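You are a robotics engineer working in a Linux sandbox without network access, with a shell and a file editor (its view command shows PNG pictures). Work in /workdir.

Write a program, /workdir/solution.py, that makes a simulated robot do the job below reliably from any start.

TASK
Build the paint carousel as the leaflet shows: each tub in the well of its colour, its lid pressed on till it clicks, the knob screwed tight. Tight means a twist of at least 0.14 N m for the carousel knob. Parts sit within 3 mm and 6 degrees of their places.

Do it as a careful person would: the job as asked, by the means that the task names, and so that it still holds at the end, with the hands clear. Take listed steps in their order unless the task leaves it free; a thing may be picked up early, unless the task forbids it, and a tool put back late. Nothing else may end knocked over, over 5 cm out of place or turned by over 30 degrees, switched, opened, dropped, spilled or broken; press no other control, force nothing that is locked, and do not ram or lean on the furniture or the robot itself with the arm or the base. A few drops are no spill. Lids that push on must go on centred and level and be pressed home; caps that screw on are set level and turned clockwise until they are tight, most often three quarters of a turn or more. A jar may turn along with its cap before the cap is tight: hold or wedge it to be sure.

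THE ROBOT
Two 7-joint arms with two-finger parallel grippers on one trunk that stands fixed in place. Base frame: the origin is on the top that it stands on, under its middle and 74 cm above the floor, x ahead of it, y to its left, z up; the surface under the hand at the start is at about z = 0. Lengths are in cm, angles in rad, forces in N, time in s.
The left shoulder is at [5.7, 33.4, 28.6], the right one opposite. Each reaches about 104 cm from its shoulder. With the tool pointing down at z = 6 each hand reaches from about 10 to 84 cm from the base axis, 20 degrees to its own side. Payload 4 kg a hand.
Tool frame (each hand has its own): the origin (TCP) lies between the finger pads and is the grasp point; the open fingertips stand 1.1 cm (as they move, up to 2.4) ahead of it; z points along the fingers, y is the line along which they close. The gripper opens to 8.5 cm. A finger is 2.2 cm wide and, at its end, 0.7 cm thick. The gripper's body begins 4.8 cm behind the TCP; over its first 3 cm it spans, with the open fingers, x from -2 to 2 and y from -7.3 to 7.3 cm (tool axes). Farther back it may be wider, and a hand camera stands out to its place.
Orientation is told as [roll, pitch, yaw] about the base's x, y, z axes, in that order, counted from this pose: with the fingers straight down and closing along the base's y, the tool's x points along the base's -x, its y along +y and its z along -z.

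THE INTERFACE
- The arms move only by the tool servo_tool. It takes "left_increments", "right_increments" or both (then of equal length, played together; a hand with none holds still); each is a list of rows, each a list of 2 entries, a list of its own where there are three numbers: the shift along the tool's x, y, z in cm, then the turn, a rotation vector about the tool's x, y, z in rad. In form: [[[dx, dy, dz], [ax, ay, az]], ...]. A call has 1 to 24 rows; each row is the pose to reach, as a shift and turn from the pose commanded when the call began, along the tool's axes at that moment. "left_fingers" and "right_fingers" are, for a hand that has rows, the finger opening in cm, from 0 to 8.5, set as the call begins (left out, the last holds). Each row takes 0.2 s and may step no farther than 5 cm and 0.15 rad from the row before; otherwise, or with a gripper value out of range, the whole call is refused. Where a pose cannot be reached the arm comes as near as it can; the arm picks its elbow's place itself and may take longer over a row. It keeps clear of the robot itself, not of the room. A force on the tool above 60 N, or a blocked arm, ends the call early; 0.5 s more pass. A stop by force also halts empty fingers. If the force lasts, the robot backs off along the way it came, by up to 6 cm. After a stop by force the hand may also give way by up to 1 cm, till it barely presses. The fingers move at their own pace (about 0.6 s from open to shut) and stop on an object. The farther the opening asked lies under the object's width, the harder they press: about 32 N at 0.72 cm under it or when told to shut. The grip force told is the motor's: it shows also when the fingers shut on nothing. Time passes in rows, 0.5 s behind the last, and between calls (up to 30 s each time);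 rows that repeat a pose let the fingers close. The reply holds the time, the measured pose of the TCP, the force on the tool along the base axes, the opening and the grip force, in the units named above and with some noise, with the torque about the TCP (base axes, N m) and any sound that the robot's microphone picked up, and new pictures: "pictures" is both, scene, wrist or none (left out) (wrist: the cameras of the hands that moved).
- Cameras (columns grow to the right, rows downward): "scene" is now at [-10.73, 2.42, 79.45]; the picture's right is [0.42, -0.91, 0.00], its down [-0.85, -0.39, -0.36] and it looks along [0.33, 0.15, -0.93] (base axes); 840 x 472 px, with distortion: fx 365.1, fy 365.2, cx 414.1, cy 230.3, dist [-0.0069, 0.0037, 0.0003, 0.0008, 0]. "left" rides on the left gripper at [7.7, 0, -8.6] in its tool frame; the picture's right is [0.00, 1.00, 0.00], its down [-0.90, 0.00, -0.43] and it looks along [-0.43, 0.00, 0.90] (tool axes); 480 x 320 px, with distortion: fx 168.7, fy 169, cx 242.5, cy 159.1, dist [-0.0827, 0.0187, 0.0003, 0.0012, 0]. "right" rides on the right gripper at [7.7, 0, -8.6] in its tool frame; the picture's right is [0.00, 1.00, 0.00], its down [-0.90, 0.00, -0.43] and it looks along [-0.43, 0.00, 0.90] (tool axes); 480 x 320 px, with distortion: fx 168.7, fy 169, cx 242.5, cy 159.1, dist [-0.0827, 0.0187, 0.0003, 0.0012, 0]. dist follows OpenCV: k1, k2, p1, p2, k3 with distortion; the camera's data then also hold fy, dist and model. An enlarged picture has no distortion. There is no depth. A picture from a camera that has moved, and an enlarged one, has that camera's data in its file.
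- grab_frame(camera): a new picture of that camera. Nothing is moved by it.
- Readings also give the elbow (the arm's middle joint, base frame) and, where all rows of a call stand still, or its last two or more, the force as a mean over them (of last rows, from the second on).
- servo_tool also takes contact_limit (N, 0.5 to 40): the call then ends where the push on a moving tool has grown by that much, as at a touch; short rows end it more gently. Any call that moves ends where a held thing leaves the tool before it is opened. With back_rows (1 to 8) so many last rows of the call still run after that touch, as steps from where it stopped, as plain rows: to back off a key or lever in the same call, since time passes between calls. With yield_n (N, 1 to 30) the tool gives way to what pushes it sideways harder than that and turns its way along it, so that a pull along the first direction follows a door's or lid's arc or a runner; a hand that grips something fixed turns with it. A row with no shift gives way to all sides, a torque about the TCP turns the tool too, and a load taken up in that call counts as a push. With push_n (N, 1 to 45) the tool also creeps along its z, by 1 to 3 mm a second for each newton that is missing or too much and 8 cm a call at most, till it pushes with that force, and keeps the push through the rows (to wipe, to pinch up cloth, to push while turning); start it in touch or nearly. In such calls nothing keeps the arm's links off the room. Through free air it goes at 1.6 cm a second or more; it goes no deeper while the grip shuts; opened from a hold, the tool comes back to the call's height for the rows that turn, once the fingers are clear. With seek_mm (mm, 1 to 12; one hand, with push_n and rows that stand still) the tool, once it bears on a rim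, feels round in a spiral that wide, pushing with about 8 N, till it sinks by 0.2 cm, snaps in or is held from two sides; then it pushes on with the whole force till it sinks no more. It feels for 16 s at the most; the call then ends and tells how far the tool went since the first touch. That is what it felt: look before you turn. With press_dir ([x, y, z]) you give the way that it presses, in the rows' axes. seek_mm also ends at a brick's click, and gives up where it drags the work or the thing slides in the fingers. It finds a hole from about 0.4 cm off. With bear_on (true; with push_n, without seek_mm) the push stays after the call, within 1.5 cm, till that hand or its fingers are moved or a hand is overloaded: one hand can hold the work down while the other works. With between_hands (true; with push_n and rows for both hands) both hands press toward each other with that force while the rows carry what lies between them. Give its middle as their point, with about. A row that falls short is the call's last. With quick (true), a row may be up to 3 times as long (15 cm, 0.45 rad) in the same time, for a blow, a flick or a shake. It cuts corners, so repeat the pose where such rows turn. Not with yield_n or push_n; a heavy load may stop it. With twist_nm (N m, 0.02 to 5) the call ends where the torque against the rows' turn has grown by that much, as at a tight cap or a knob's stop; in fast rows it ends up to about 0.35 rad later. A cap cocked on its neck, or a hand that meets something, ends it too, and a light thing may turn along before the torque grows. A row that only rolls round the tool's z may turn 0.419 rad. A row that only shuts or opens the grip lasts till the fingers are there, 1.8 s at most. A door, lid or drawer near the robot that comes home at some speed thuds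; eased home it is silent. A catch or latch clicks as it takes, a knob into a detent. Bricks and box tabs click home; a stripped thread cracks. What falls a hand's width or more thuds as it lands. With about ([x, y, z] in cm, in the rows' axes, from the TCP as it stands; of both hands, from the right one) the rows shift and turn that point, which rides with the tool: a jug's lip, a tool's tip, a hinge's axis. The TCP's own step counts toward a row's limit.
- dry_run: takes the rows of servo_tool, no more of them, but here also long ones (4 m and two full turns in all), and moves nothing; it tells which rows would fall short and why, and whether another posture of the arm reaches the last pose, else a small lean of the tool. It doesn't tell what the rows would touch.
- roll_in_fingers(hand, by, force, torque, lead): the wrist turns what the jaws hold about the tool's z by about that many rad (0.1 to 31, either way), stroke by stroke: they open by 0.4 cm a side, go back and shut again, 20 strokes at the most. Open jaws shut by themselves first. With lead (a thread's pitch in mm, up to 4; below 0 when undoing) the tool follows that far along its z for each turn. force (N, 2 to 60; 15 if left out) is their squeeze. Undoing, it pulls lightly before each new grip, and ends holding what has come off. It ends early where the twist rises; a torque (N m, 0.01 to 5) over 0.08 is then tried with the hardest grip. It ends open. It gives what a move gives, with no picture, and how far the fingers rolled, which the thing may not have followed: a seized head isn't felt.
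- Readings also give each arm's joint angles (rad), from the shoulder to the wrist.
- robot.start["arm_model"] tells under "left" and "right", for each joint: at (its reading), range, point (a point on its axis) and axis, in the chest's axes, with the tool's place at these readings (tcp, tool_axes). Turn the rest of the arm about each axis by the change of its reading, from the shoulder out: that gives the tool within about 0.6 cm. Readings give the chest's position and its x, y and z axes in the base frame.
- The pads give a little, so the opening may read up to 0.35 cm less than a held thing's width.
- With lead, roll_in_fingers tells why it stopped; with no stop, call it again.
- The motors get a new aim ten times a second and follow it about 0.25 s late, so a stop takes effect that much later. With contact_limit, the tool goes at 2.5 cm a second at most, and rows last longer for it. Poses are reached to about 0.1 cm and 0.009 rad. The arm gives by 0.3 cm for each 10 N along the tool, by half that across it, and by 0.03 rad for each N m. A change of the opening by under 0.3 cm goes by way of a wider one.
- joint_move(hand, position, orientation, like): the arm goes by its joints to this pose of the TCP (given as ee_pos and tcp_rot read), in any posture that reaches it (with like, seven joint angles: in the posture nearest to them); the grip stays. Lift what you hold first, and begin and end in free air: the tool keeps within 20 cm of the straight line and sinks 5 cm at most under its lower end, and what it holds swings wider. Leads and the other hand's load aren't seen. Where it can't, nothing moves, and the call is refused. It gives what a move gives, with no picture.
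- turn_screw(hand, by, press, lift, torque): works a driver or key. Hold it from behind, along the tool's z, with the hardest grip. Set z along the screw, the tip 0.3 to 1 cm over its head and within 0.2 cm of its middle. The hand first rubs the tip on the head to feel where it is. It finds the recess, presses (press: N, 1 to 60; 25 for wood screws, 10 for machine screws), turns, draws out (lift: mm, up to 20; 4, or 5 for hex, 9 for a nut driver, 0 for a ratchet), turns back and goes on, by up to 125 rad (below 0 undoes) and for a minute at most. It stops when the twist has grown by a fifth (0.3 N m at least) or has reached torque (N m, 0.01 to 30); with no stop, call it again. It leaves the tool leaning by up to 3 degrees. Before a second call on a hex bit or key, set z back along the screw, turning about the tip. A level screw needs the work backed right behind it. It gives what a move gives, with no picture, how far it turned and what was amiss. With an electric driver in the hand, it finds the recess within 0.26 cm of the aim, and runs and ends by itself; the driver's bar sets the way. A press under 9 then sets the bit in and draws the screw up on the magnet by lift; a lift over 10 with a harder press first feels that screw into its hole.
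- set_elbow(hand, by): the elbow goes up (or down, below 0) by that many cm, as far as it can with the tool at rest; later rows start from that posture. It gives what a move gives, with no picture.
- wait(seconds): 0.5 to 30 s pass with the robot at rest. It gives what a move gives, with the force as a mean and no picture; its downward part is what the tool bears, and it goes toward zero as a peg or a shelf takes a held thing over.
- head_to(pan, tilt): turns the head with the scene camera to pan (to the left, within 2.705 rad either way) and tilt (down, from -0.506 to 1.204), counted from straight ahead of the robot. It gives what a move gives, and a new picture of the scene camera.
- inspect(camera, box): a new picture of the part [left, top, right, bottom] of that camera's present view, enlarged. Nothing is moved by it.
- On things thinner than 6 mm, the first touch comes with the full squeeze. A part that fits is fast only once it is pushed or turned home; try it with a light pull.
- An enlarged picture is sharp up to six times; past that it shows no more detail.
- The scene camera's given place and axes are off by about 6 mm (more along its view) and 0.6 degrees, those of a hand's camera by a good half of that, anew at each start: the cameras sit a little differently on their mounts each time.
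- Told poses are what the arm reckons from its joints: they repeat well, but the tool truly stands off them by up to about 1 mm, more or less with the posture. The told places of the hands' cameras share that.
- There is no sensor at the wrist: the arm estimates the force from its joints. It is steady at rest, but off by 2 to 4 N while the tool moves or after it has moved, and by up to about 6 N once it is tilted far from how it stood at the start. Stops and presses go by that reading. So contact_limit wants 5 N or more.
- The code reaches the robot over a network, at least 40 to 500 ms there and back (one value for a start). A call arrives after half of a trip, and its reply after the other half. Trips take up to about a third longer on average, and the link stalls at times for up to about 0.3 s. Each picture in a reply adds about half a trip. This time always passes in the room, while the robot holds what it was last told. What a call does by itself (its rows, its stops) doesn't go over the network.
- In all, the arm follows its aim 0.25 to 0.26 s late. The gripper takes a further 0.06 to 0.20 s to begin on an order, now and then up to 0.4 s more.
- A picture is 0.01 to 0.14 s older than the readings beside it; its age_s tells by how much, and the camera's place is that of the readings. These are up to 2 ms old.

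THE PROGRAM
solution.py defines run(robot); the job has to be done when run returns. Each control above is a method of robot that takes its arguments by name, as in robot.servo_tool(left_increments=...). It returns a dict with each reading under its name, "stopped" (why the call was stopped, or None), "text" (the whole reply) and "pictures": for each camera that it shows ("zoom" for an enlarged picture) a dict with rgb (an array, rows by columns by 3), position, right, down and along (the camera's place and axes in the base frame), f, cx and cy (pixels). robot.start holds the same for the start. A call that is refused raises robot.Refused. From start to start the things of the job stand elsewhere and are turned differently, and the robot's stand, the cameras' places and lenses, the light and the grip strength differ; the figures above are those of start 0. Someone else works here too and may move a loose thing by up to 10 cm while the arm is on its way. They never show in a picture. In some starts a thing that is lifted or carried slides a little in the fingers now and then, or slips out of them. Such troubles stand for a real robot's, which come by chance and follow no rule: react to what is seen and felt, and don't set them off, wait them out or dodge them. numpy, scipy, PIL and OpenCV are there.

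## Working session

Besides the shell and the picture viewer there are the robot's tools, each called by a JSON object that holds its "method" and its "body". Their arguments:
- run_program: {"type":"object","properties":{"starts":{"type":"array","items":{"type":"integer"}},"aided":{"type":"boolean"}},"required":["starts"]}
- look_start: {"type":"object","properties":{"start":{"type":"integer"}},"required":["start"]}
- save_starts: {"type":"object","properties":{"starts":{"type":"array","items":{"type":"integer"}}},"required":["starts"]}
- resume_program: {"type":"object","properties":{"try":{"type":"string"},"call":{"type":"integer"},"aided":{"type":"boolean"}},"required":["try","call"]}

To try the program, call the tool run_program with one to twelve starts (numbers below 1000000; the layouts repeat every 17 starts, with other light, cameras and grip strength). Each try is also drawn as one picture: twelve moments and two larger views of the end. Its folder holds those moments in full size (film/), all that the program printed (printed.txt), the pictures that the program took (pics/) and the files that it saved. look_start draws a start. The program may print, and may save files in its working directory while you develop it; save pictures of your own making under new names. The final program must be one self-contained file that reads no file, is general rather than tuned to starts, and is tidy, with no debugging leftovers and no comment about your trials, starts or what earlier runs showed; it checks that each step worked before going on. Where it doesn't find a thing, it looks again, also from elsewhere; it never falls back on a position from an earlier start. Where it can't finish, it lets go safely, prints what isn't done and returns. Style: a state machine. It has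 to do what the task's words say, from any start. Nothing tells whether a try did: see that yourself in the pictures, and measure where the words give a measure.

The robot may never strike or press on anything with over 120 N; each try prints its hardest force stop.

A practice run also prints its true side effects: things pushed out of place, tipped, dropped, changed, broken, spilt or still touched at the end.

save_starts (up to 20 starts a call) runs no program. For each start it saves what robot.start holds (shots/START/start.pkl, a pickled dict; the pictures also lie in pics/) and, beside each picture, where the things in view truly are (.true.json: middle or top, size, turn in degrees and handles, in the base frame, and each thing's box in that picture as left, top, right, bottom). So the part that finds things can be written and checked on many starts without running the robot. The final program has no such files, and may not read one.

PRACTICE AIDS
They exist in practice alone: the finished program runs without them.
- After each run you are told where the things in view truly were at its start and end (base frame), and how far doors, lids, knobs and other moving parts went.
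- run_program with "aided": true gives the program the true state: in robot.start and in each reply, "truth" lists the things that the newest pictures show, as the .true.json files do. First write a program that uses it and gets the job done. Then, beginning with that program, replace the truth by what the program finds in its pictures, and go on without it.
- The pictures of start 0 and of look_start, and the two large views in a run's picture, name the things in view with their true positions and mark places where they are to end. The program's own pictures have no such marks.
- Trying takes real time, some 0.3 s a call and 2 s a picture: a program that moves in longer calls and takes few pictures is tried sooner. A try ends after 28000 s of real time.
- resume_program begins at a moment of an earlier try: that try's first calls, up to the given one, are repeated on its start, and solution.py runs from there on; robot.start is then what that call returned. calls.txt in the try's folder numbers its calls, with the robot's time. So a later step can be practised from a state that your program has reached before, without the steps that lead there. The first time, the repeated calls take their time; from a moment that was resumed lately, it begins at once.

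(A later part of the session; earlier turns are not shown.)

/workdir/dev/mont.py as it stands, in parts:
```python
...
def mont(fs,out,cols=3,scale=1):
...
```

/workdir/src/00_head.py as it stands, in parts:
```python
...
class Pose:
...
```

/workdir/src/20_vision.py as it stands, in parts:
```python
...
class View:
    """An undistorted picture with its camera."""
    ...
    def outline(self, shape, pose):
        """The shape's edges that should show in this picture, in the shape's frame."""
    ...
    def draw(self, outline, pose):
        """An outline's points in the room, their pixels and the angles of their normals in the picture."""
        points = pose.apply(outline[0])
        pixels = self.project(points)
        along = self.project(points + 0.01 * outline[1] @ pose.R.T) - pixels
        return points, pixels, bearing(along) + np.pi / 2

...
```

```bash
cd /workdir && ls && ls src dev runs && wc -l src/* && cat src/00_head.py src/10_shapes.py
```

```text
dev
pics
runs
shots
show_truth.py
solution.py
src
start0
dev:
mont.py
probe.py
profiles.py
shapefit.py

runs:
002_start3
003_start3
004_start3
005_start3
006_start3
007_start3
008_start3
009_start3
010_start3
011_start17
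011_start19
011_start21
011_start24
011_start25
011_start27

src:
00_head.py
10_shapes.py
20_vision.py
40_robot.py
   80 src/00_head.py
   81 src/10_shapes.py
  175 src/20_vision.py
  281 src/40_robot.py
  617 total
"""Builds the paint carousel: ring, turntable, grip and knob on the post, tubs in the wells, lids on the tubs.

Every part is a solid of revolution, so one edge fitter measures them all: on the table, between the
fingers and on the carousel. A state machine takes the parts in the leaflet's order, and checks each
step by sight, touch or sound before it goes on.
"""
import itertools
from dataclasses import dataclass, field
from functools import cached_property

import cv2
import numpy as np
from scipy import ndimage
from scipy.spatial import cKDTree
from scipy.spatial.distance import cdist
from scipy.spatial.transform import Rotation

UP = np.array([0.0, 0.0, 1.0])
COLOURS = ("red", "yellow", "green", "blue", "purple")  # the wells, counter-clockwise from above


# ---------------------------------------------------------------- geometry

def norm(v):
    return np.linalg.norm(v, axis=-1)


def unit(v):
    return v / np.maximum(norm(v), 1e-9)[..., None]


def wrap(angle):
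    return (angle + np.pi) % (2 * np.pi) - np.pi


def heading(angle):
    return np.stack([np.cos(angle), np.sin(angle), np.zeros_like(angle)], -1)


def bearing(v):
    return np.arctan2(v[..., 1], v[..., 0])


def turn(vector):
    return Rotation.from_rotvec(vector).as_matrix()


def swing(a, b):
    """The smallest rotation that takes direction a to direction b."""
    cross = np.cross(a, b)
    about = unit(cross) if norm(cross) > 1e-7 else np.array([1.0, 0.0, 0.0])
    return turn(about * np.arctan2(norm(cross), a @ b))


@dataclass(frozen=True)
class Pose:
    p: np.ndarray = field(default_factory=lambda: np.zeros(3))
    R: np.ndarray = field(default_factory=lambda: np.eye(3))

    def __mul__(self, other):
        return Pose(self.apply(other.p), self.R @ other.R)

    def apply(self, points):
        return np.asarray(points) @ self.R.T + self.p

    def inverse(self):
        return Pose(-self.p @ self.R, self.R.T)

    def moved(self, shift):
        return Pose(self.p + shift, self.R)

    @property
    def axis(self):
        return self.R[:, 2]

    @property
    def tilt(self):
        return np.arccos(np.clip(self.R[2, 2], -1, 1))


# ---------------------------------------------------------------- the parts' shapes

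class Shape:
    """Solids of revolution side by side. An outline is a closed list of (radius, height above the
    bottom); the shape's origin is its middle."""

    def __init__(self, outline, *satellites, step=0.25):
        self.radius, self.height = np.max(outline, 0)
        self.half = self.height / 2
        self.step = step
        faces, points, tangents = [], [], []
        for corners, at in [(outline, np.zeros(3)), *satellites]:
            corners = np.array(corners, float) - [0, self.half]
            sides = np.roll(corners, -1, 0) - corners
            for (r, z), side, before in zip(corners, sides, np.roll(sides, 1, 0)):
                if r > 0 or side[0] > 0:
                    faces.append([at[0], at[1], r, z, *side])
                if r > 0 and unit(side) @ unit(before) < 0.9:
                    a = np.linspace(0, 2 * np.pi, max(20, int(2 * np.pi * r / step)), endpoint=False)
                    points.append(at + r * heading(a) + z * UP)
                    tangents.append(heading(a + np.pi / 2))
        self.faces = np.array(faces)
        self.creases, self.tangents = np.vstack(points), np.vstack(tangents)

    def hides(self, points, eye):
        """Which points the solid hides from the eye, all in its own frame."""
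        x, y, r, z, dr, dz = self.faces.T
        ray = unit(eye - points)
        rise = np.where(abs(ray[:, 2:]) < 1e-4, 1e-4, ray[:, 2:])
        t0, dt = (z - points[:, 2:]) / rise, dz / rise
        x0, y0 = points[:, :1] - x + t0 * ray[:, :1], points[:, 1:2] - y + t0 * ray[:, 1:2]
        dx, dy = dt * ray[:, :1], dt * ray[:, 1:2]
        a, b, c = dx**2 + dy**2 - dr**2 + 1e-12, x0 * dx + y0 * dy - r * dr, x0**2 + y0**2 - r**2
        root = b * b - a * c
        hidden = np.zeros(len(points), bool)
        for sign in (-1, 1):
            s = (sign * np.sqrt(np.maximum(root, 0)) - b) / a
            hidden |= ((root > 0) & (s >= 0) & (s <= 1) & (t0 + s * dt > 0.01)).any(1)
        return hidden

    def edges(self, eye):
        """Points and tangents of the creases and wall silhouettes that the eye sees."""
        points, tangents = [self.creases], [self.tangents]
        for x, y, r, z, dr, dz in self.faces:
            way = eye[:2] - [x, y]
            if dr == 0 and dz > 0.4 and norm(way) > r:
                heights = np.arange(z + self.step / 4, z + dz, self.step)[:, None] * UP
                for sign in (-1, 1):
                    side = heading(bearing(way) + sign * np.arccos(r / norm(way)))
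                    points.append([x, y, 0] + (r + 0.002) * side + heights)
                    tangents.append(np.tile(UP, (len(heights), 1)))
        points, tangents = np.vstack(points), np.vstack(tangents)
        seen = ~self.hides(points, eye)
        return points[seen], tangents[seen]

    def drop(self, pose):
        """How far the lowest point lies under the middle."""
        return self.half * abs(np.cos(pose.tilt)) + self.radius * np.sin(pose.tilt)


def sleeve(radius, height):
    return Shape([(0.68, 0), (radius - 0.06, 0), (radius, 0.06), (radius, height - 0.06), (radius - 0.06, height),
                  (0.68, height), (0.53, height - 0.16), (0.53, 0.16)])


WELL_PLACES = 5.83 * heading(np.arange(5) * 2 * np.pi / 5)
WELL_OUTLINE = np.array([(1.68, 0), (2.04, 0), (2.04, 0.94), (1.9, 0.94), (1.68, 0.77)])
WELL_FLOOR = 0.79
WELL = Shape(WELL_OUTLINE)
FOOT = Shape([(0, 0), (6.5, 0), (6.5, 0.68), (4, 1.35), (0.49, 1.8), (0.49, 10.33), (0.39, 10.4), (0.39, 11.2),
              (0.3, 11.3), (0, 11.3)])
TURNTABLE = Shape([(0.52, 0), (8.3, 0), (8.3, WELL_FLOOR), (1.62, WELL_FLOOR), (1.62, 3.6), (0.52, 3.6)],
                  *[(WELL_OUTLINE + [0, WELL_FLOOR], place) for place in WELL_PLACES], step=0.4)
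RING = sleeve(1.7, 1.1)
GRIP = sleeve(1.2, 3.6)
KNOB = Shape([(0, 1), (0.44, 1), (0.44, 0), (1.587, 0), (1.587, 1.375), (1.197, 1.8), (0, 1.8)])
TUB = Shape([(0, 0), (1.45, 0), (1.6, 0.15), (1.6, 3.17), (1.43, 3.2), (1.43, 3.68), (1.345, 3.8), (1.2, 3.8),
             (1.2, 3.52), (0, 3.52)])
LID = Shape([(0, 0.62), (1.45, 0.62), (1.45, 0.12), (1.59, 0), (1.737, 0), (1.737, 0.96), (1.65, 1.1), (0, 1.1)])
```

```bash
cd /workdir && cat src/20_vision.py
```

```text
# ---------------------------------------------------------------- pictures

class View:
    """An undistorted picture with its camera."""

    TURN_WEIGHT = 5.0  # pixels of distance that count as much as half a radian of edge direction

    def __init__(self, rgb, f, centre, camera):
        self.rgb, self.f, self.centre, self.camera = np.ascontiguousarray(rgb, np.uint8), f, centre, camera
        self.size = np.array(self.rgb.shape[1::-1])
        self.screens = []  # (shape, pose) of things that stand in the way

    def around(self, point, radius):
        """The part of the picture round a point."""
        middle, half = self.project(point), 1.15 * radius * self.scale(point) + 8
        u0, v0 = np.clip(middle - half, 0, self.size - 16).astype(int)
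        u1, v1 = np.clip(middle + half, 16, self.size).astype(int)
        part = View(self.rgb[v0:v1, u0:u1], self.f, self.centre - [u0, v0], self.camera)
        part.screens = self.screens
        return part

    def project(self, points):
        local = (np.asarray(points) - self.camera.p) @ self.camera.R
        return self.centre + self.f * local[..., :2] / np.maximum(local[..., 2:], 1e-3)

    def on_plane(self, pixels, z):
        flat = (np.asarray(pixels, float) - self.centre) / self.f
        ray = flat @ self.camera.R[:, :2].T + self.camera.axis
        return self.camera.p + ray * (z - self.camera.p[2]) / np.minimum(ray[..., 2:], -1e-3)

    def scale(self, point):
        """Pixels to the centimetre at a point."""
        return self.f / max((point - self.camera.p) @ self.camera.axis, 1.0)

    def within(self, pixels, margin=3):
        return ((pixels >= margin) & (pixels <= self.size - 1 - margin)).all(-1)

    def sample(self, image, pixels):
        u, v = np.moveaxis(np.clip(np.rint(pixels), 0, self.size - 1).astype(int), -1, 0)
        return image[v, u]

    @cached_property
    def lab(self):
        return cv2.cvtColor(cv2.GaussianBlur(self.rgb.astype(np.float32) / 255, (0, 0), 1.1), cv2.COLOR_RGB2Lab)

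    @cached_property
    def edges(self):
        """Colour edges to a fraction of a pixel: their places, the angles of their normals, their weights."""
        gx, gy = (cv2.Sobel(self.lab, cv2.CV_32F, *order, scale=1 / 8) for order in ((1, 0), (0, 1)))
        xx, yy, xy = (gx * gx).sum(2), (gy * gy).sum(2), (gx * gy).sum(2)
        strength = np.sqrt((xx + yy + np.hypot(xx - yy, 2 * xy)) / 2)
        floor = max(0.2, 2.4 * np.percentile(strength, 35))
        v, u = np.nonzero(strength > floor)
        angle = np.arctan2(2 * xy[v, u], (xx - yy)[v, u]) / 2
        nu, nv, peak = np.cos(angle), np.sin(angle), strength[v, u]
        ahead, behind, *flanks = (ndimage.map_coordinates(strength, [v + s * nv, u + s * nu], order=1, mode="nearest")
                                  for s in (1, -1, 3, -3))
        weight = np.clip(2 * (peak - 1.3 * np.minimum(*flanks)) / floor - 0.7, 0, 1)  # soft shadows get none
        ridge = (peak >= ahead) & (peak > behind) & (weight > 0.1)
        offset = (ahead - behind) / np.maximum(2 * (2 * peak - ahead - behind), 1e-6)
        return np.column_stack([u + offset * nu, v + offset * nv])[ridge], angle[ridge], weight[ridge]

    def edge_key(self, pixels, angle):
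        return np.column_stack([pixels, self.TURN_WEIGHT * heading(2 * angle)[:, :2]])

    @cached_property
    def edge_tree(self):
        return cKDTree(self.edge_key(*self.edges[:2]))

    @cached_property
    def edge_distances(self):
        """For each of eight edge directions, every pixel's distance to such an edge."""
        places, angle, weight = self.edges
        u, v = np.clip(np.rint(places), 0, self.size - 1).astype(int).T
        maps = []
        for k in range(8):
            like = (abs(wrap(2 * angle - k * np.pi / 4)) < 0.62) & (weight > 0.6)
            blank = np.ones(self.rgb.shape[:2], np.uint8)
            blank[v[like], u[like]] = 0
            maps.append(cv2.distanceTransform(blank, cv2.DIST_L2, 3))
        return np.minimum(np.stack(maps), 50)

    def outline(self, shape, pose):
        """The shape's edges that should show in this picture, in the shape's frame."""
        points, tangents = shape.edges(pose.inverse().apply(self.camera.p))
        seen = self.within(self.project(pose.apply(points)))
        for other, place in self.screens:
            back = place.inverse()
            seen &= ~other.hides((back * pose).apply(points), back.apply(self.camera.p))
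        return points[seen], tangents[seen]

    def draw(self, outline, pose):
        """An outline's points in the room, their pixels and the angles of their normals in the picture."""
        points = pose.apply(outline[0])
        pixels = self.project(points)
        along = self.project(points + 0.01 * outline[1] @ pose.R.T) - pixels
        return points, pixels, bearing(along) + np.pi / 2

    def match(self, outline, pose, tolerance):
        """Pairs each outline point with the nearest like edge. Gives the points, their misses in pixels,
        how the misses change as the points move, and how far each pair is to be trusted."""
        points, pixels, angle = self.draw(outline, pose)
        distance, nearest = self.edge_tree.query(self.edge_key(pixels, angle))
        normal = heading(angle)[:, :2]
        miss = ((pixels - self.edges[0][nearest]) * normal).sum(1)
        astray = np.maximum(distance**2 - miss**2, 0) / (2.5 + tolerance / 2)**2
        trust = self.edges[2][nearest] * np.exp(-(miss / tolerance)**2 / 2 - astray**2)
        depth = (points - self.camera.p) @ self.camera.axis
        slope = np.column_stack([self.f * normal, -(normal * (pixels - self.centre)).sum(1)]) / depth[:, None]
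        return points, miss, slope @ self.camera.R.T, trust


@dataclass
class Fit:
    pose: Pose
    support: float  # the share of the expected edges that were found
    length: float  # centimetres of expected edge in a picture
    camera_error: Pose = None

    @property
    def merit(self):
        return (self.support - 0.3) * self.length


def slide(shape, pose, view, span):
    """Shifts a pose across the picture, at its own height and by up to `span` cm, to where its edges fit best."""
    outline = view.outline(shape, pose)
    if len(outline[0]) < 12:
        return Fit(pose, 0.0, 0.0)
    _, pixels, angle = view.draw([part[::1 + len(part) // 200] for part in outline], pose)
    layer = np.rint(angle / (np.pi / 8)).astype(int) % 8
    shift, step = np.zeros(2), max(1.0, 0.1 * view.scale(pose.p))
    for step, count in ((step, int(span * view.scale(pose.p) / step) + 1), (step / 3, 3)):
        shifts = shift + step * (np.indices([2 * count + 1] * 2).reshape(2, -1).T - count)
        u, v = np.moveaxis(np.clip(np.rint(pixels + shifts[:, None]), 0, view.size - 1).astype(int), -1, 0)
        scores = (1 / (1 + (view.edge_distances[layer, v, u] / (0.7 + 0.7 * step))**2)).mean(1)
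        shift = shifts[scores.argmax()]
    place = view.on_plane(view.project(pose.p) + shift, pose.p[2])
    return Fit(Pose(place, pose.R), scores.max(), len(outline[0]) * shape.step)


def refine(shape, pose, views, spread, frame=np.eye(3), start=4.0, camera_spread=None):
    """Fits a pose to the edges of some pictures. `spread` tells how far it may be off: three shifts and
    three turns along the axes of `frame`. With `camera_spread`, the error of the camera's mount is fitted too."""
    guess, cameras, error = pose, [view.camera for view in views], np.zeros(6)
    hold = np.zeros((12, 12))
    hold[:6, :6] = np.kron(np.eye(2), frame.T) / np.array(spread)[:, None]
    hold[6:, 6:] = np.diag(1 / np.array(camera_spread or [1e-6] * 6))
    for index, tolerance in enumerate([*np.geomspace(start, 1.0, 8), 1.0, 1.0]):
        if index % 5 == 0:
            outlines = [view.outline(shape, pose) for view in views]
        strayed = np.r_[pose.p - guess.p, Rotation.from_matrix(pose.R @ guess.R.T).as_rotvec(), error]
        rows, misses, trusts = [hold], [hold @ strayed], []
        for view, outline in zip(views, outlines):
            if len(outline[0]) < 12 or len(view.edges[0]) == 0:
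                continue
            points, miss, slope, trust = view.match(outline, pose, tolerance)
            weight = np.sqrt(trust * min(1, 60 / len(trust))) / (0.5 * tolerance)
            axes, lever = view.camera.R, points - view.camera.p
            rows.append(weight[:, None] * np.hstack([slope, np.cross(points - pose.p, slope),
                                                     -slope @ axes, -np.cross(lever, slope) @ axes]))
            misses.append(weight * miss)
            trusts.append(trust)
        if not trusts:
            return Fit(pose, 0.0, 0.0, Pose())
        change = -np.linalg.lstsq(np.vstack(rows), np.concatenate(misses), rcond=None)[0]
        pose, error = Pose(pose.p + change[:3], turn(change[3:6]) @ pose.R), error + change[6:]
        camera_error = Pose(error[:3], turn(error[3:]))
        if camera_spread:
            for view, camera in zip(views, cameras):
                view.camera = camera * camera_error
    trust = np.concatenate(trusts)
    return Fit(pose, trust.mean(), len(trust) * shape.step / len(trusts), camera_error)
```

```bash
cd /workdir && cat src/40_robot.py && tail -60 solution.py
```

```text
# ---------------------------------------------------------------- the robot

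class Trouble(Exception):
    """A step did not go as planned."""


class Link:
    """Calls the robot, and keeps its newest readings and the sounds it has heard."""

    def __init__(self, robot):
        self.robot, self.readings, self.sounds = robot, dict(robot.start), []

    def call(self, control, **arguments):
        try:
            reply = getattr(self.robot, control)(**arguments)
        except self.robot.Refused as refusal:
            raise Trouble(f"{control} was refused: {refusal}") from None
        self.readings.update(reply)
        if "heard" in reply:
            self.sounds.append(str(reply["heard"]))
        return reply


class Camera:
    """Takes enlarged pictures. `error` leads from the camera's told pose to its true one."""

    def __init__(self, link, name):
        self.link, self.name, self.error = link, name, Pose()
        self.lens = link.call("grab_frame", camera=name)["pictures"][name]
        self.size = np.array(self.lens["rgb"].shape[1::-1])

    @staticmethod
    def told(picture):
        axes = np.column_stack([picture[name] for name in ("right", "down", "along")])
        return Pose(np.array(picture["position"], float), Rotation.from_matrix(axes).as_matrix())

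    def pixel(self, local):
        """Where points of the camera's frame show in its whole picture."""
        flat = local[..., :2] / np.maximum(local[..., 2:], 1.0)
        square = np.minimum((flat**2).sum(-1, keepdims=True), 3.0)
        k1, k2 = self.lens.get("dist", (0, 0))[:2]
        return [self.lens["cx"], self.lens["cy"]] + self.lens["f"] * flat * (1 + k1 * square + k2 * square**2)

    def enlarge(self, middle, times):
        half = self.size / (2 * np.clip(times, 1, 6))
        middle = np.clip(middle, half, self.size - half)
        box = np.rint(np.r_[middle - half, middle + half]).astype(int).tolist()
        picture = self.link.call("inspect", camera=self.name, box=box)["pictures"]["zoom"]
        centre = np.array([picture["cx"], picture["cy"]]) - 0.5
        return View(picture["rgb"], picture["f"], centre, self.told(picture) * self.error)

    def panorama(self, low, high, times):
        """One large picture of the box from `low` to `high`, put together from enlarged ones."""
        low, high, tile = np.maximum(low, 0), np.minimum(high, self.size), self.size / times
        counts = np.ceil((high - low) / (0.96 * tile)).astype(int)
        middles = itertools.product(*map(np.linspace, low + tile / 2, high - tile / 2, counts))
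        tiles = [self.enlarge(np.array(middle), times) for middle in middles]
        f = self.lens["f"] * times
        centre = np.max([view.centre * f / view.f for view in tiles], 0)
        size = (centre + np.max([(view.size - view.centre) * f / view.f for view in tiles], 0)).astype(int)
        total = np.zeros((*size[::-1], 4), np.float32)
        for view in tiles:
            k = f / view.f
            fade = np.outer(*(np.minimum(np.bartlett(n + 2)[1:-1], 0.1) for n in view.size[::-1]))[..., None]
            layers = (np.dstack([view.rgb, np.ones_like(fade)]) * fade).astype(np.float32)
            total += cv2.warpAffine(layers, np.column_stack([k * np.eye(2), centre - k * view.centre]), tuple(size))
        return View(total[..., :3] / np.maximum(total[..., 3:], 1e-9), f, centre, tiles[0].camera)


DOWN = np.diag([-1.0, 1.0, -1.0])  # the tool's axes at roll, pitch and yaw 0
PAD_HALF = 1.1
PALM = 4.8
WRIST = 30.95
WRIST_REACH = (26.0, 72.3)


def attitude(angles):
    return Rotation.from_euler("xyz", angles).as_matrix() @ DOWN


def angles_of(pose):
    return Rotation.from_matrix(pose.R @ DOWN).as_euler("xyz")


def fingertip(opening):
    """How far the fingertips stand ahead of the tool's origin."""
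    return 2.45 - 5.7 + np.sqrt(5.7**2 - (opening / 2 - 0.55)**2)


def hand_balls(opening, closed=None):
    """The hand as balls (x, y, z, radius) in its own frame, with fingers that may move to `closed`."""
    balls = [(0, 0, -PALM - 2.3, 2.3), (0, 0, -11.5, 4.6), (0, 0, -16, 5.5), (0, 0, -22, 5.5), (0, 0, -29, 5.5),
             (8.0, 0, -9.8, 2.9), (5.5, 0, -13, 2.5)]
    for width, side in itertools.product({opening, opening if closed is None else closed}, (-1, 1)):
        tip, pad = fingertip(width), width / 2
        balls += [(x, side * (pad + 0.37), tip - 0.4, 0.42) for x in (-0.72, 0, 0.72)]
        balls += [(x, side * (pad + 0.75), tip - back, 0.78) for x in (-0.4, 0.4) for back in (1.3, 2.4, 3.5)]
        balls += [(0, side * (pad + 1.6), tip - 5.3, 1.7), (0, side * (width / 4 + 3.1), -PALM - 1.6, 2.2)]
    return np.array(balls, float)


def carried(balls, pose):
    return np.column_stack([pose.apply(balls[:, :3]), balls[:, 3]])


def clearance(balls, columns):
    """The least gap between balls and upright columns (x, y, radius, top)."""
    beside = cdist(balls[:, :2], columns[:, :2]) - columns[:, 2]
    above = balls[:, 2:3] - columns[:, 3]
    gaps = np.hypot(np.maximum(beside, 0), np.maximum(above, 0)) + np.minimum(np.maximum(beside, above), 0)
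    return (gaps - balls[:, 3:]).min(initial=50.0)


def lift_over(balls, columns, margin):
    """How far balls have to rise to pass over the columns."""
    near = cdist(balls[:, :2], columns[:, :2]) < columns[:, 2] + balls[:, 3:] + margin
    return (columns[:, 3] + margin + balls[:, 3:] - balls[:, 2:3])[near].max(initial=0.0)


def line(a, b, step=4.0, swing_step=0.13):
    """Poses from a (left out) straight to b."""
    spin = Rotation.from_matrix(b.R @ a.R.T).as_rotvec()
    count = int(np.ceil(max(norm(b.p - a.p) / step, norm(spin) / swing_step, 1)))
    return [Pose(a.p + t * (b.p - a.p), turn(t * spin) @ a.R) for t in np.arange(1, count + 1) / count]


class Arm:
    def __init__(self, link, name):
        self.link, self.name = link, name
        model = link.readings["arm_model"][name]
        points = np.array(model["point"] + [model["tcp"]]) + link.readings["chest position"]
        self.root, self.bones, self.axes = points[0], np.diff(points, axis=0), unit(np.array(model["axis"]))
        self.zero, self.limits, self.tool_axes = np.array(model["at"]), np.array(model["range"]), model["tool_axes"]
        self.shoulder = np.r_[points[0, :2], points[1, 2]]
        aside = 0.96 * np.sign(self.shoulder[1])
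        self.rest = Pose(self.shoulder + 30 * heading(aside) + 12 * UP, attitude([0, 0, aside + np.pi]))
        self.rest_joints = [aside * self.axes[0, 2], 0, 0, 1.55, 0, 1.6, 0]
        self.camera = Camera(link, name)
        self.mount = self.pose.inverse() * Camera.told(self.camera.lens)
        self.gripping = None  # the width of what the fingers hold

    def reading(self, name):
        return np.array(self.link.readings[f"{self.name}_{name}"], float)

    @property
    def pose(self):
        return Pose(self.reading("ee_pos"), attitude(self.reading("tcp_rot")))

    @property
    def resting(self):
        return norm(self.pose.p - self.rest.p) < 2

    # ---- looking

    def look(self, point, radius):
        """A picture that spans `radius` round a point."""
        local = (self.pose * self.mount * self.camera.error).inverse().apply(point)
        times = self.camera.size[1] * max(local[2], 1.0) / (2 * radius * self.camera.lens["f"])
        return self.camera.enlarge(self.camera.pixel(local), times)

    def tool_in(self, view):
        """Where the tool stood when a picture was taken."""
        return view.camera * (self.mount * self.camera.error).inverse()

    # ---- planning

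    def strain(self, pose):
        """How far a pose puts the wrist outside its reach; below zero inside it."""
        distance = norm(pose.p - WRIST * pose.axis - self.shoulder)
        return max(WRIST_REACH[0] - distance, distance - WRIST_REACH[1])

    def skeleton(self, joints):
        """The joints' places (the tool's last) and axes, and the tool's axes."""
        turns = turn(self.axes * (joints - self.zero)[:, None])
        frame, points, axes = np.eye(3), [self.root], []
        for axis, rotation, bone in zip(self.axes, turns, self.bones):
            axes.append(frame @ axis)
            frame = frame @ rotation
            points.append(points[-1] + frame @ bone)
        return np.array(points), np.array(axes), frame @ np.transpose(self.tool_axes)

    def can_follow(self, path, columns):
        """Whether the servo, which moves the joints as little as it can, gets along a path in the clear."""
        joints = self.reading("joint angles")
        low, high = np.minimum(self.limits[:, 0] + 0.04, joints - 0.02), np.maximum(self.limits[:, 1] - 0.04, joints + 0.02)
        for pose in path:
            for _ in range(3):
                points, axes, frame = self.skeleton(joints)
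                miss = np.r_[(pose.p - points[7]) / 100, np.cross(frame.T, pose.R.T).sum(0) / 2]
                slopes = np.hstack([np.cross(axes, points[7] - points[:7]) / 100, axes])
                joints = joints + slopes @ np.linalg.solve(slopes.T @ slopes + 1e-5 * np.eye(6), miss)
            forearm = np.column_stack([np.linspace(points[3], points[5], 6), np.full(6, 6.0)])
            if norm(miss) > 0.005 or (joints < low).any() or (joints > high).any() \
                    or forearm[:, 2].min() < 12 or clearance(forearm, columns) < 0.5:
                return False
        return True

    def route(self, goal, balls, columns, long_way):
        """Poses from here to the goal, round the shoulder and over all that stands between."""
        start, first = self.pose, angles_of(self.pose)
        change = wrap(angles_of(goal) - first)
        change[2] -= long_way * np.copysign(2 * np.pi, change[2])
        ends = np.array([start.p, goal.p]) - self.shoulder
        sweep = wrap(bearing(ends[1]) - bearing(ends[0]))
        t = np.linspace(0, 1, 2 + int(max(norm(goal.p - start.p) / 3, norm(change) / 0.125)))
        chord = ends[0] + t[:, None] * (ends[1] - ends[0])
        radius = np.maximum(norm(chord[:, :2]), min(30, *norm(ends[:, :2])))
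        places = self.shoulder + radius[:, None] * heading(bearing(ends[0]) + t * sweep) + chord * UP
        poses = [Pose(p, R) for p, R in zip(places, attitude(first + t[:, None] * change))]
        lifts = np.array([lift_over(carried(balls, pose), columns, 1.6) for pose in poses])
        floor = ndimage.maximum_filter1d(np.where(lifts > 0, places[:, 2] + lifts, 0), 3)
        floor = np.maximum(floor, places[:, 2])
        arch = np.minimum(np.maximum.accumulate(floor), np.maximum.accumulate(floor[::-1])[::-1])
        corners = [start] + [pose.moved((z - pose.p[2]) * UP) for pose, z in zip(poses, arch)] + [goal]
        return [pose for a, b in zip(corners, corners[1:]) if norm(a.p - b.p) + abs(a.R - b.R).max() > 1e-6
                for pose in line(a, b, 4.5, 0.14)] or [goal]

    def plan(self, goals, balls, columns):
        """A route to the first goal after which the others can be reached in straight lines, or None."""
        onward = [pose for a, b in zip(goals, goals[1:]) for pose in line(a, b)]
        for long_way in (False, True):
            route = self.route(goals[0], balls, columns, long_way)
            if self.can_follow(route + onward, columns):
                return route
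        return None

    def admits(self, path):
        """Whether the robot's own check, which knows its body, passes a path."""
        picks = np.unique(np.linspace(0, len(path) - 1, 24).round().astype(int))
        reply = self.link.call("dry_run", **{f"{self.name}_increments": self.rows([path[k] for k in picks])})
        return "fall short" not in reply["text"]

    # ---- moving

    def rows(self, path):
        back = self.pose.inverse()
        return [[(back * pose).p.tolist(), Rotation.from_matrix((back * pose).R).as_rotvec().tolist()] for pose in path]

    def servo(self, path, fingers=None, **options):
        """Follows a path. Gives False where a limit set in `options` ended it early."""
        if fingers is not None:
            options[f"{self.name}_fingers"] = float(fingers)
        path = list(path)
        while path:
            path = line(self.pose, path[0], 4.9, 0.148) + path[1:]
            stopped = self.link.call("servo_tool", **{f"{self.name}_increments": self.rows(path[:24])}, **options)["stopped"]
            path = path[24:]
            if self.gripping and ("left the tool" in (stopped or "") or self.reading("opening") < self.gripping - 0.6):
                self.gripping = None
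                raise Trouble("it left the fingers")
            if stopped and "asked" not in stopped:
                raise Trouble(stopped)
            if stopped:
                return False
        return True

    def move(self, goal, step=3.0, **options):
        return self.servo(line(self.pose, goal, step), **options)

    def travel(self, route, fingers=None):
        self.servo(route, fingers)
        if norm(self.pose.p - route[-1].p) > 0.4:
            self.move(route[-1])
        if norm(self.pose.p - route[-1].p) > 0.6 or abs(self.pose.R - route[-1].R).max() > 0.05:
            raise Trouble(f"the {self.name} arm fell short")

    def set_fingers(self, opening):
        self.gripping = None
        self.servo([self.pose] * 2, opening)

    def grip(self, width):
        self.set_fingers(width - 1.0)
        if abs(self.reading("opening") - width + 0.1) < 0.4:
            self.gripping = width
        return self.gripping is not None

    def swing_to_rest(self):
        self.link.call("joint_move", hand=self.name, position=self.rest.p.tolist(),
                       orientation=angles_of(self.rest).tolist(), like=[float(q) for q in self.rest_joints])



    def move(self, goal, step=3.0, **options):
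        return self.servo(line(self.pose, goal, step), **options)

    def travel(self, route, fingers=None):
        self.servo(route, fingers)
        if norm(self.pose.p - route[-1].p) > 0.4:
            self.move(route[-1])
        if norm(self.pose.p - route[-1].p) > 0.6 or abs(self.pose.R - route[-1].R).max() > 0.05:
            raise Trouble(f"the {self.name} arm fell short")

    def set_fingers(self, opening):
        self.gripping = None
        self.servo([self.pose] * 2, opening)

    def grip(self, width):
        self.set_fingers(width - 1.0)
        if abs(self.reading("opening") - width + 0.1) < 0.4:
            self.gripping = width
        return self.gripping is not None

    def swing_to_rest(self):
        self.link.call("joint_move", hand=self.name, position=self.rest.p.tolist(),
                       orientation=angles_of(self.rest).tolist(), like=[float(q) for q in self.rest_joints])


import pickle,time
def keep(tag,v,**k):
    pickle.dump(dict(jpg=cv2.imencode('.png',v.rgb)[1],f=v.f,centre=v.centre,p=v.camera.p,R=v.camera.R,**k),open(tag+'.pkl','wb'))
def run(robot):
    t0=time.time()
    T={t['name']:np.array(t['centre']) for t in robot.start['truth']}
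    link=Link(robot); arms=[Arm(link,n) for n in ('left','right')]
    for a in arms:
        a.move(a.pose.moved((40-a.pose.p[2])*UP)); a.swing_to_rest()
    link.call('head_to',pan=0,tilt=1.08)
    cam=Camera(link,'scene')
    px=cam.pixel(Camera.told(cam.lens).inverse().apply([[0,-65,0],[0,65,0],[98,0,0]]))
    keep('survey',cam.panorama(px.min(0),px.max(0),3.0))
    F=T['carousel foot']*[1,1,0]
    cols=np.array([[0,0,200,27.]]); none=np.zeros((0,4))
    for a in arms:
        az=bearing(F-a.shoulder); d=norm((F-a.shoulder)[:2]); S=F+np.clip(np.clip(d,32,58)-d,-6,6)*heading(az)
        yaw=np.pi/2 if a.name=='right' else 0
        if F[0]<50: yaw=np.pi/2*(1 if a.name=='left' else -1)
        else: yaw=np.pi/2
        top=Pose(S+31*UP,attitude([0,0,yaw]))
        route=a.plan([top],hand_balls(8.5),cols)
        if not route: print('no route',a.name); continue
        a.travel(route)
        for i,(dx,dy,z,dyaw,lean) in enumerate([(0,0,31,0,0),(0,0,20,0,0),(0,0,15,0,0),(-6,0,15,0,0),(0,0,15,-.9,0),(0,0,15,.6 if a.name=='left' else .9,0),(0,0,15,0,.35),(0,0,15,0,-.35)]):
            if a.name=='right' and dyaw==-.9: dyaw=-.6
            g=Pose(S+z*UP+top.R@[dx,dy,0],attitude([0,lean,yaw+dyaw]))
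            if not a.can_follow(line(a.pose,g),none): print('skip',a.name,i); continue
            a.move(g); keep(f'cal_{a.name}{i}',a.look(F+3*UP,10))
        a.move(top); a.move(top.moved(4*UP)); a.swing_to_rest()
    a=arms[0]
    g=Pose(np.array([33,45,31.]),attitude([0,0,2.5])); a.travel(a.plan([g],hand_balls(8.5),none))
    keep('sweep',a.camera.panorama([20,0],[460,200],2.4))
    print(time.time()-t0)
```

```bash
cd /workdir && cat show_truth.py dev/mont.py && ls runs/011_start17 && cat runs/011_start*/printed.txt | head -40 && cat > dev/common.py <<'EOF'
import sys,glob,json,pickle,os
sys.path.insert(0,'/workdir/dev')
import numpy as np, cv2
def build(upto='99'):
    src=''.join(open(f).read() for f in sorted(glob.glob('/workdir/src/*.py')) if os.path.basename(f)[:2]<=upto)
    open('/tmp/built.py','w').write(src)
    sys.path.insert(0,'/tmp'); import importlib, built; return importlib.reload(built)
S=build()
globals().update({k:v for k,v in vars(S).items() if not k.startswith('__')})
from mont import mont
def load(fn):
    d=pickle.load(open(fn,'rb'))
    v=View(cv2.imdecode(d['jpg'],1),d['f'],d['centre'],Pose(d['p'],d['R'])); v.meta=d
    return v
def truth(start):
    T={}
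    for f in glob.glob(f'/workdir/shots/{start%17}/pics/*.true.json'):
        d=json.load(open(f))
        for t in (d if isinstance(d,list) else d.get('things',d.get('truth',[]))): T[t['name']]=t
    return T
def save(fn,rgb,scale=1):
    if scale!=1: rgb=cv2.resize(rgb,None,fx=scale,fy=scale,interpolation=cv2.INTER_AREA if scale<1 else cv2.INTER_CUBIC)
    cv2.imwrite(fn,np.ascontiguousarray(rgb[...,::-1]) if rgb.ndim==3 else rgb)
def overlay(view,items,k=2,col=(0,255,255)):
    im=cv2.resize(view.rgb,None,fx=k,fy=k,interpolation=cv2.INTER_CUBIC)
    for shape,pose in items:
        o=view.outline(shape,pose)
        if len(o[0])==0: continue
        _,px,_=view.draw(o,pose)
        for u,v in (px+.5)*k-.5:
            if 0<=v<im.shape[0] and 0<=u<im.shape[1]: im[int(round(min(v,im.shape[0]-1))),int(round(min(u,im.shape[1]-1)))]=col
    return im
EOF
cd dev && python -c "
from common import *
v=load('/workdir/runs/011_start17/survey.pkl'); print(v.size,v.f,v.centre,v.camera); save('/workdir/pics/s17.png',v.rgb,0.8)
print(len(truth(0)), list(truth(0).values())[0])
"
```

```text
import json,glob,sys
import numpy as np
A={}
for s in range(17):
    T={}
    for f in glob.glob(f'shots/{s}/pics/*.true.json'):
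        for t in json.load(open(f))['things']:
            if 'size' in t or t['name'] not in T: T[t['name']]=t
    print('---',s,len(T),'foot',T['carousel foot']['centre'],'tt',T['carousel turntable']['centre'],'leaf',T['carousel leaflet']['centre'] if 'carousel leaflet' in T else None, T.get('carousel leaflet',{}).get('yaw'))
    for n,t in sorted(T.items()):
        A.setdefault(n,[]).append(t['centre'])
        if t.get('tilt',1)!=0: print('    ',t)
for n,v in A.items():
    v=np.array(v); print(n,v.min(0),v.max(0))
import sys,glob
from PIL import Image, ImageDraw
def mont(fs,out,cols=3,scale=1):
    ims=[Image.open(f).convert('RGB') if isinstance(f,str) else Image.fromarray(f) for f in fs]
    if scale!=1: ims=[i.resize((int(i.width*scale),int(i.height*scale)),Image.LANCZOS) for i in ims]
    w=max(i.width for i in ims);h=max(i.height for i in ims)
    W=Image.new('RGB',(w*cols,h*((len(ims)+cols-1)//cols)))
    for k,(i,f) in enumerate(zip(ims,fs)):
        if isinstance(f,str): ImageDraw.Draw(i).text((3,3),f.split('/')[-1],fill=(255,0,255))
        W.paste(i,((k%cols)*w,(k//cols)*h))
    W.save(out)
if __name__=='__main__':
    mont(sys.argv[4:],sys.argv[1],int(sys.argv[2]),float(sys.argv[3]))
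cal_left0.pkl
cal_left1.pkl
cal_left2.pkl
cal_left3.pkl
cal_left4.pkl
cal_left5.pkl
cal_left6.pkl
cal_left7.pkl
cal_right0.pkl
cal_right1.pkl
cal_right2.pkl
cal_right3.pkl
cal_right4.pkl
cal_right5.pkl
cal_right6.pkl
cal_right7.pkl
calls.txt
film
film.png
pics
printed.txt
solution.py
survey.pkl
sweep.pkl
85.2211184501648
100.65472292900085
73.13415765762329
73.19238042831421
skip right 4
77.99467515945435
91.91405487060547
[1617  810] 933.3000000000001 [808.57837051 439.64374394] Pose(p=array([-9.28,  0.  , 80.21]), R=array([[ 2.11757146e-04, -8.81768180e-01,  4.71682979e-01],
       [-9.99999978e-01, -1.88173423e-04,  9.71665446e-05],
       [ 3.07983329e-06, -4.71682988e-01, -8.81768200e-01]]))
16 {'name': 'carousel foot', 'centre': [34.0, 20.0, 5.5], 'size': [13.0, 13.0, 11.1], 'yaw': -90.0, 'tilt': 0, 'foot_top_z': [0.0, 11.1], 'box': [204, 56, 260, 115]}
```

View /workdir/pics/s17.png

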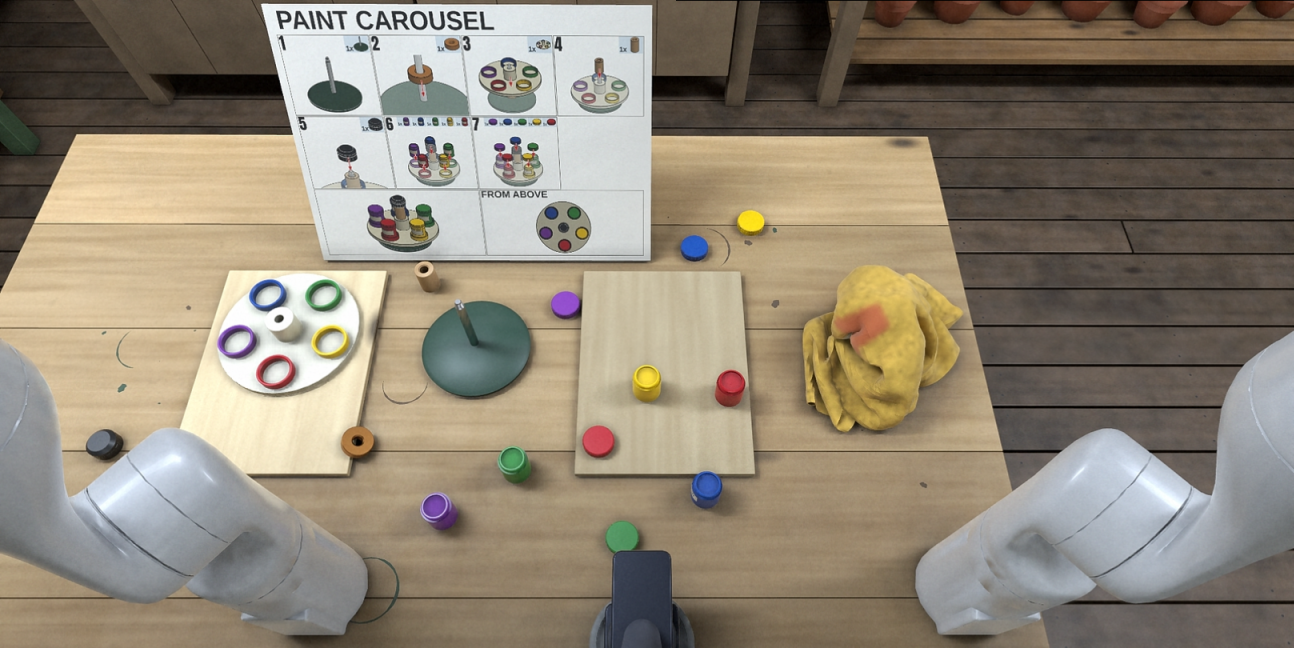

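```bash
cd /workdir/dev && python -c "
from common import *
mont([load(f'/workdir/runs/011_start{s}/survey.pkl').rgb for s in (19,21,24,25,27)],'/workdir/pics/a.png',2,0.55)
mont([load(f'/workdir/runs/011_start{s}/sweep.pkl').rgb for s in (17,19,21,24,25,27)],'/workdir/pics/b.png',2,0.55)
mont([load(f'/workdir/runs/011_start17/cal_{a}{i}.pkl').rgb for a in ('left','right') for i in range(8)],'/workdir/pics/c.png',4,0.8)
"
```

```text
(no output)
```

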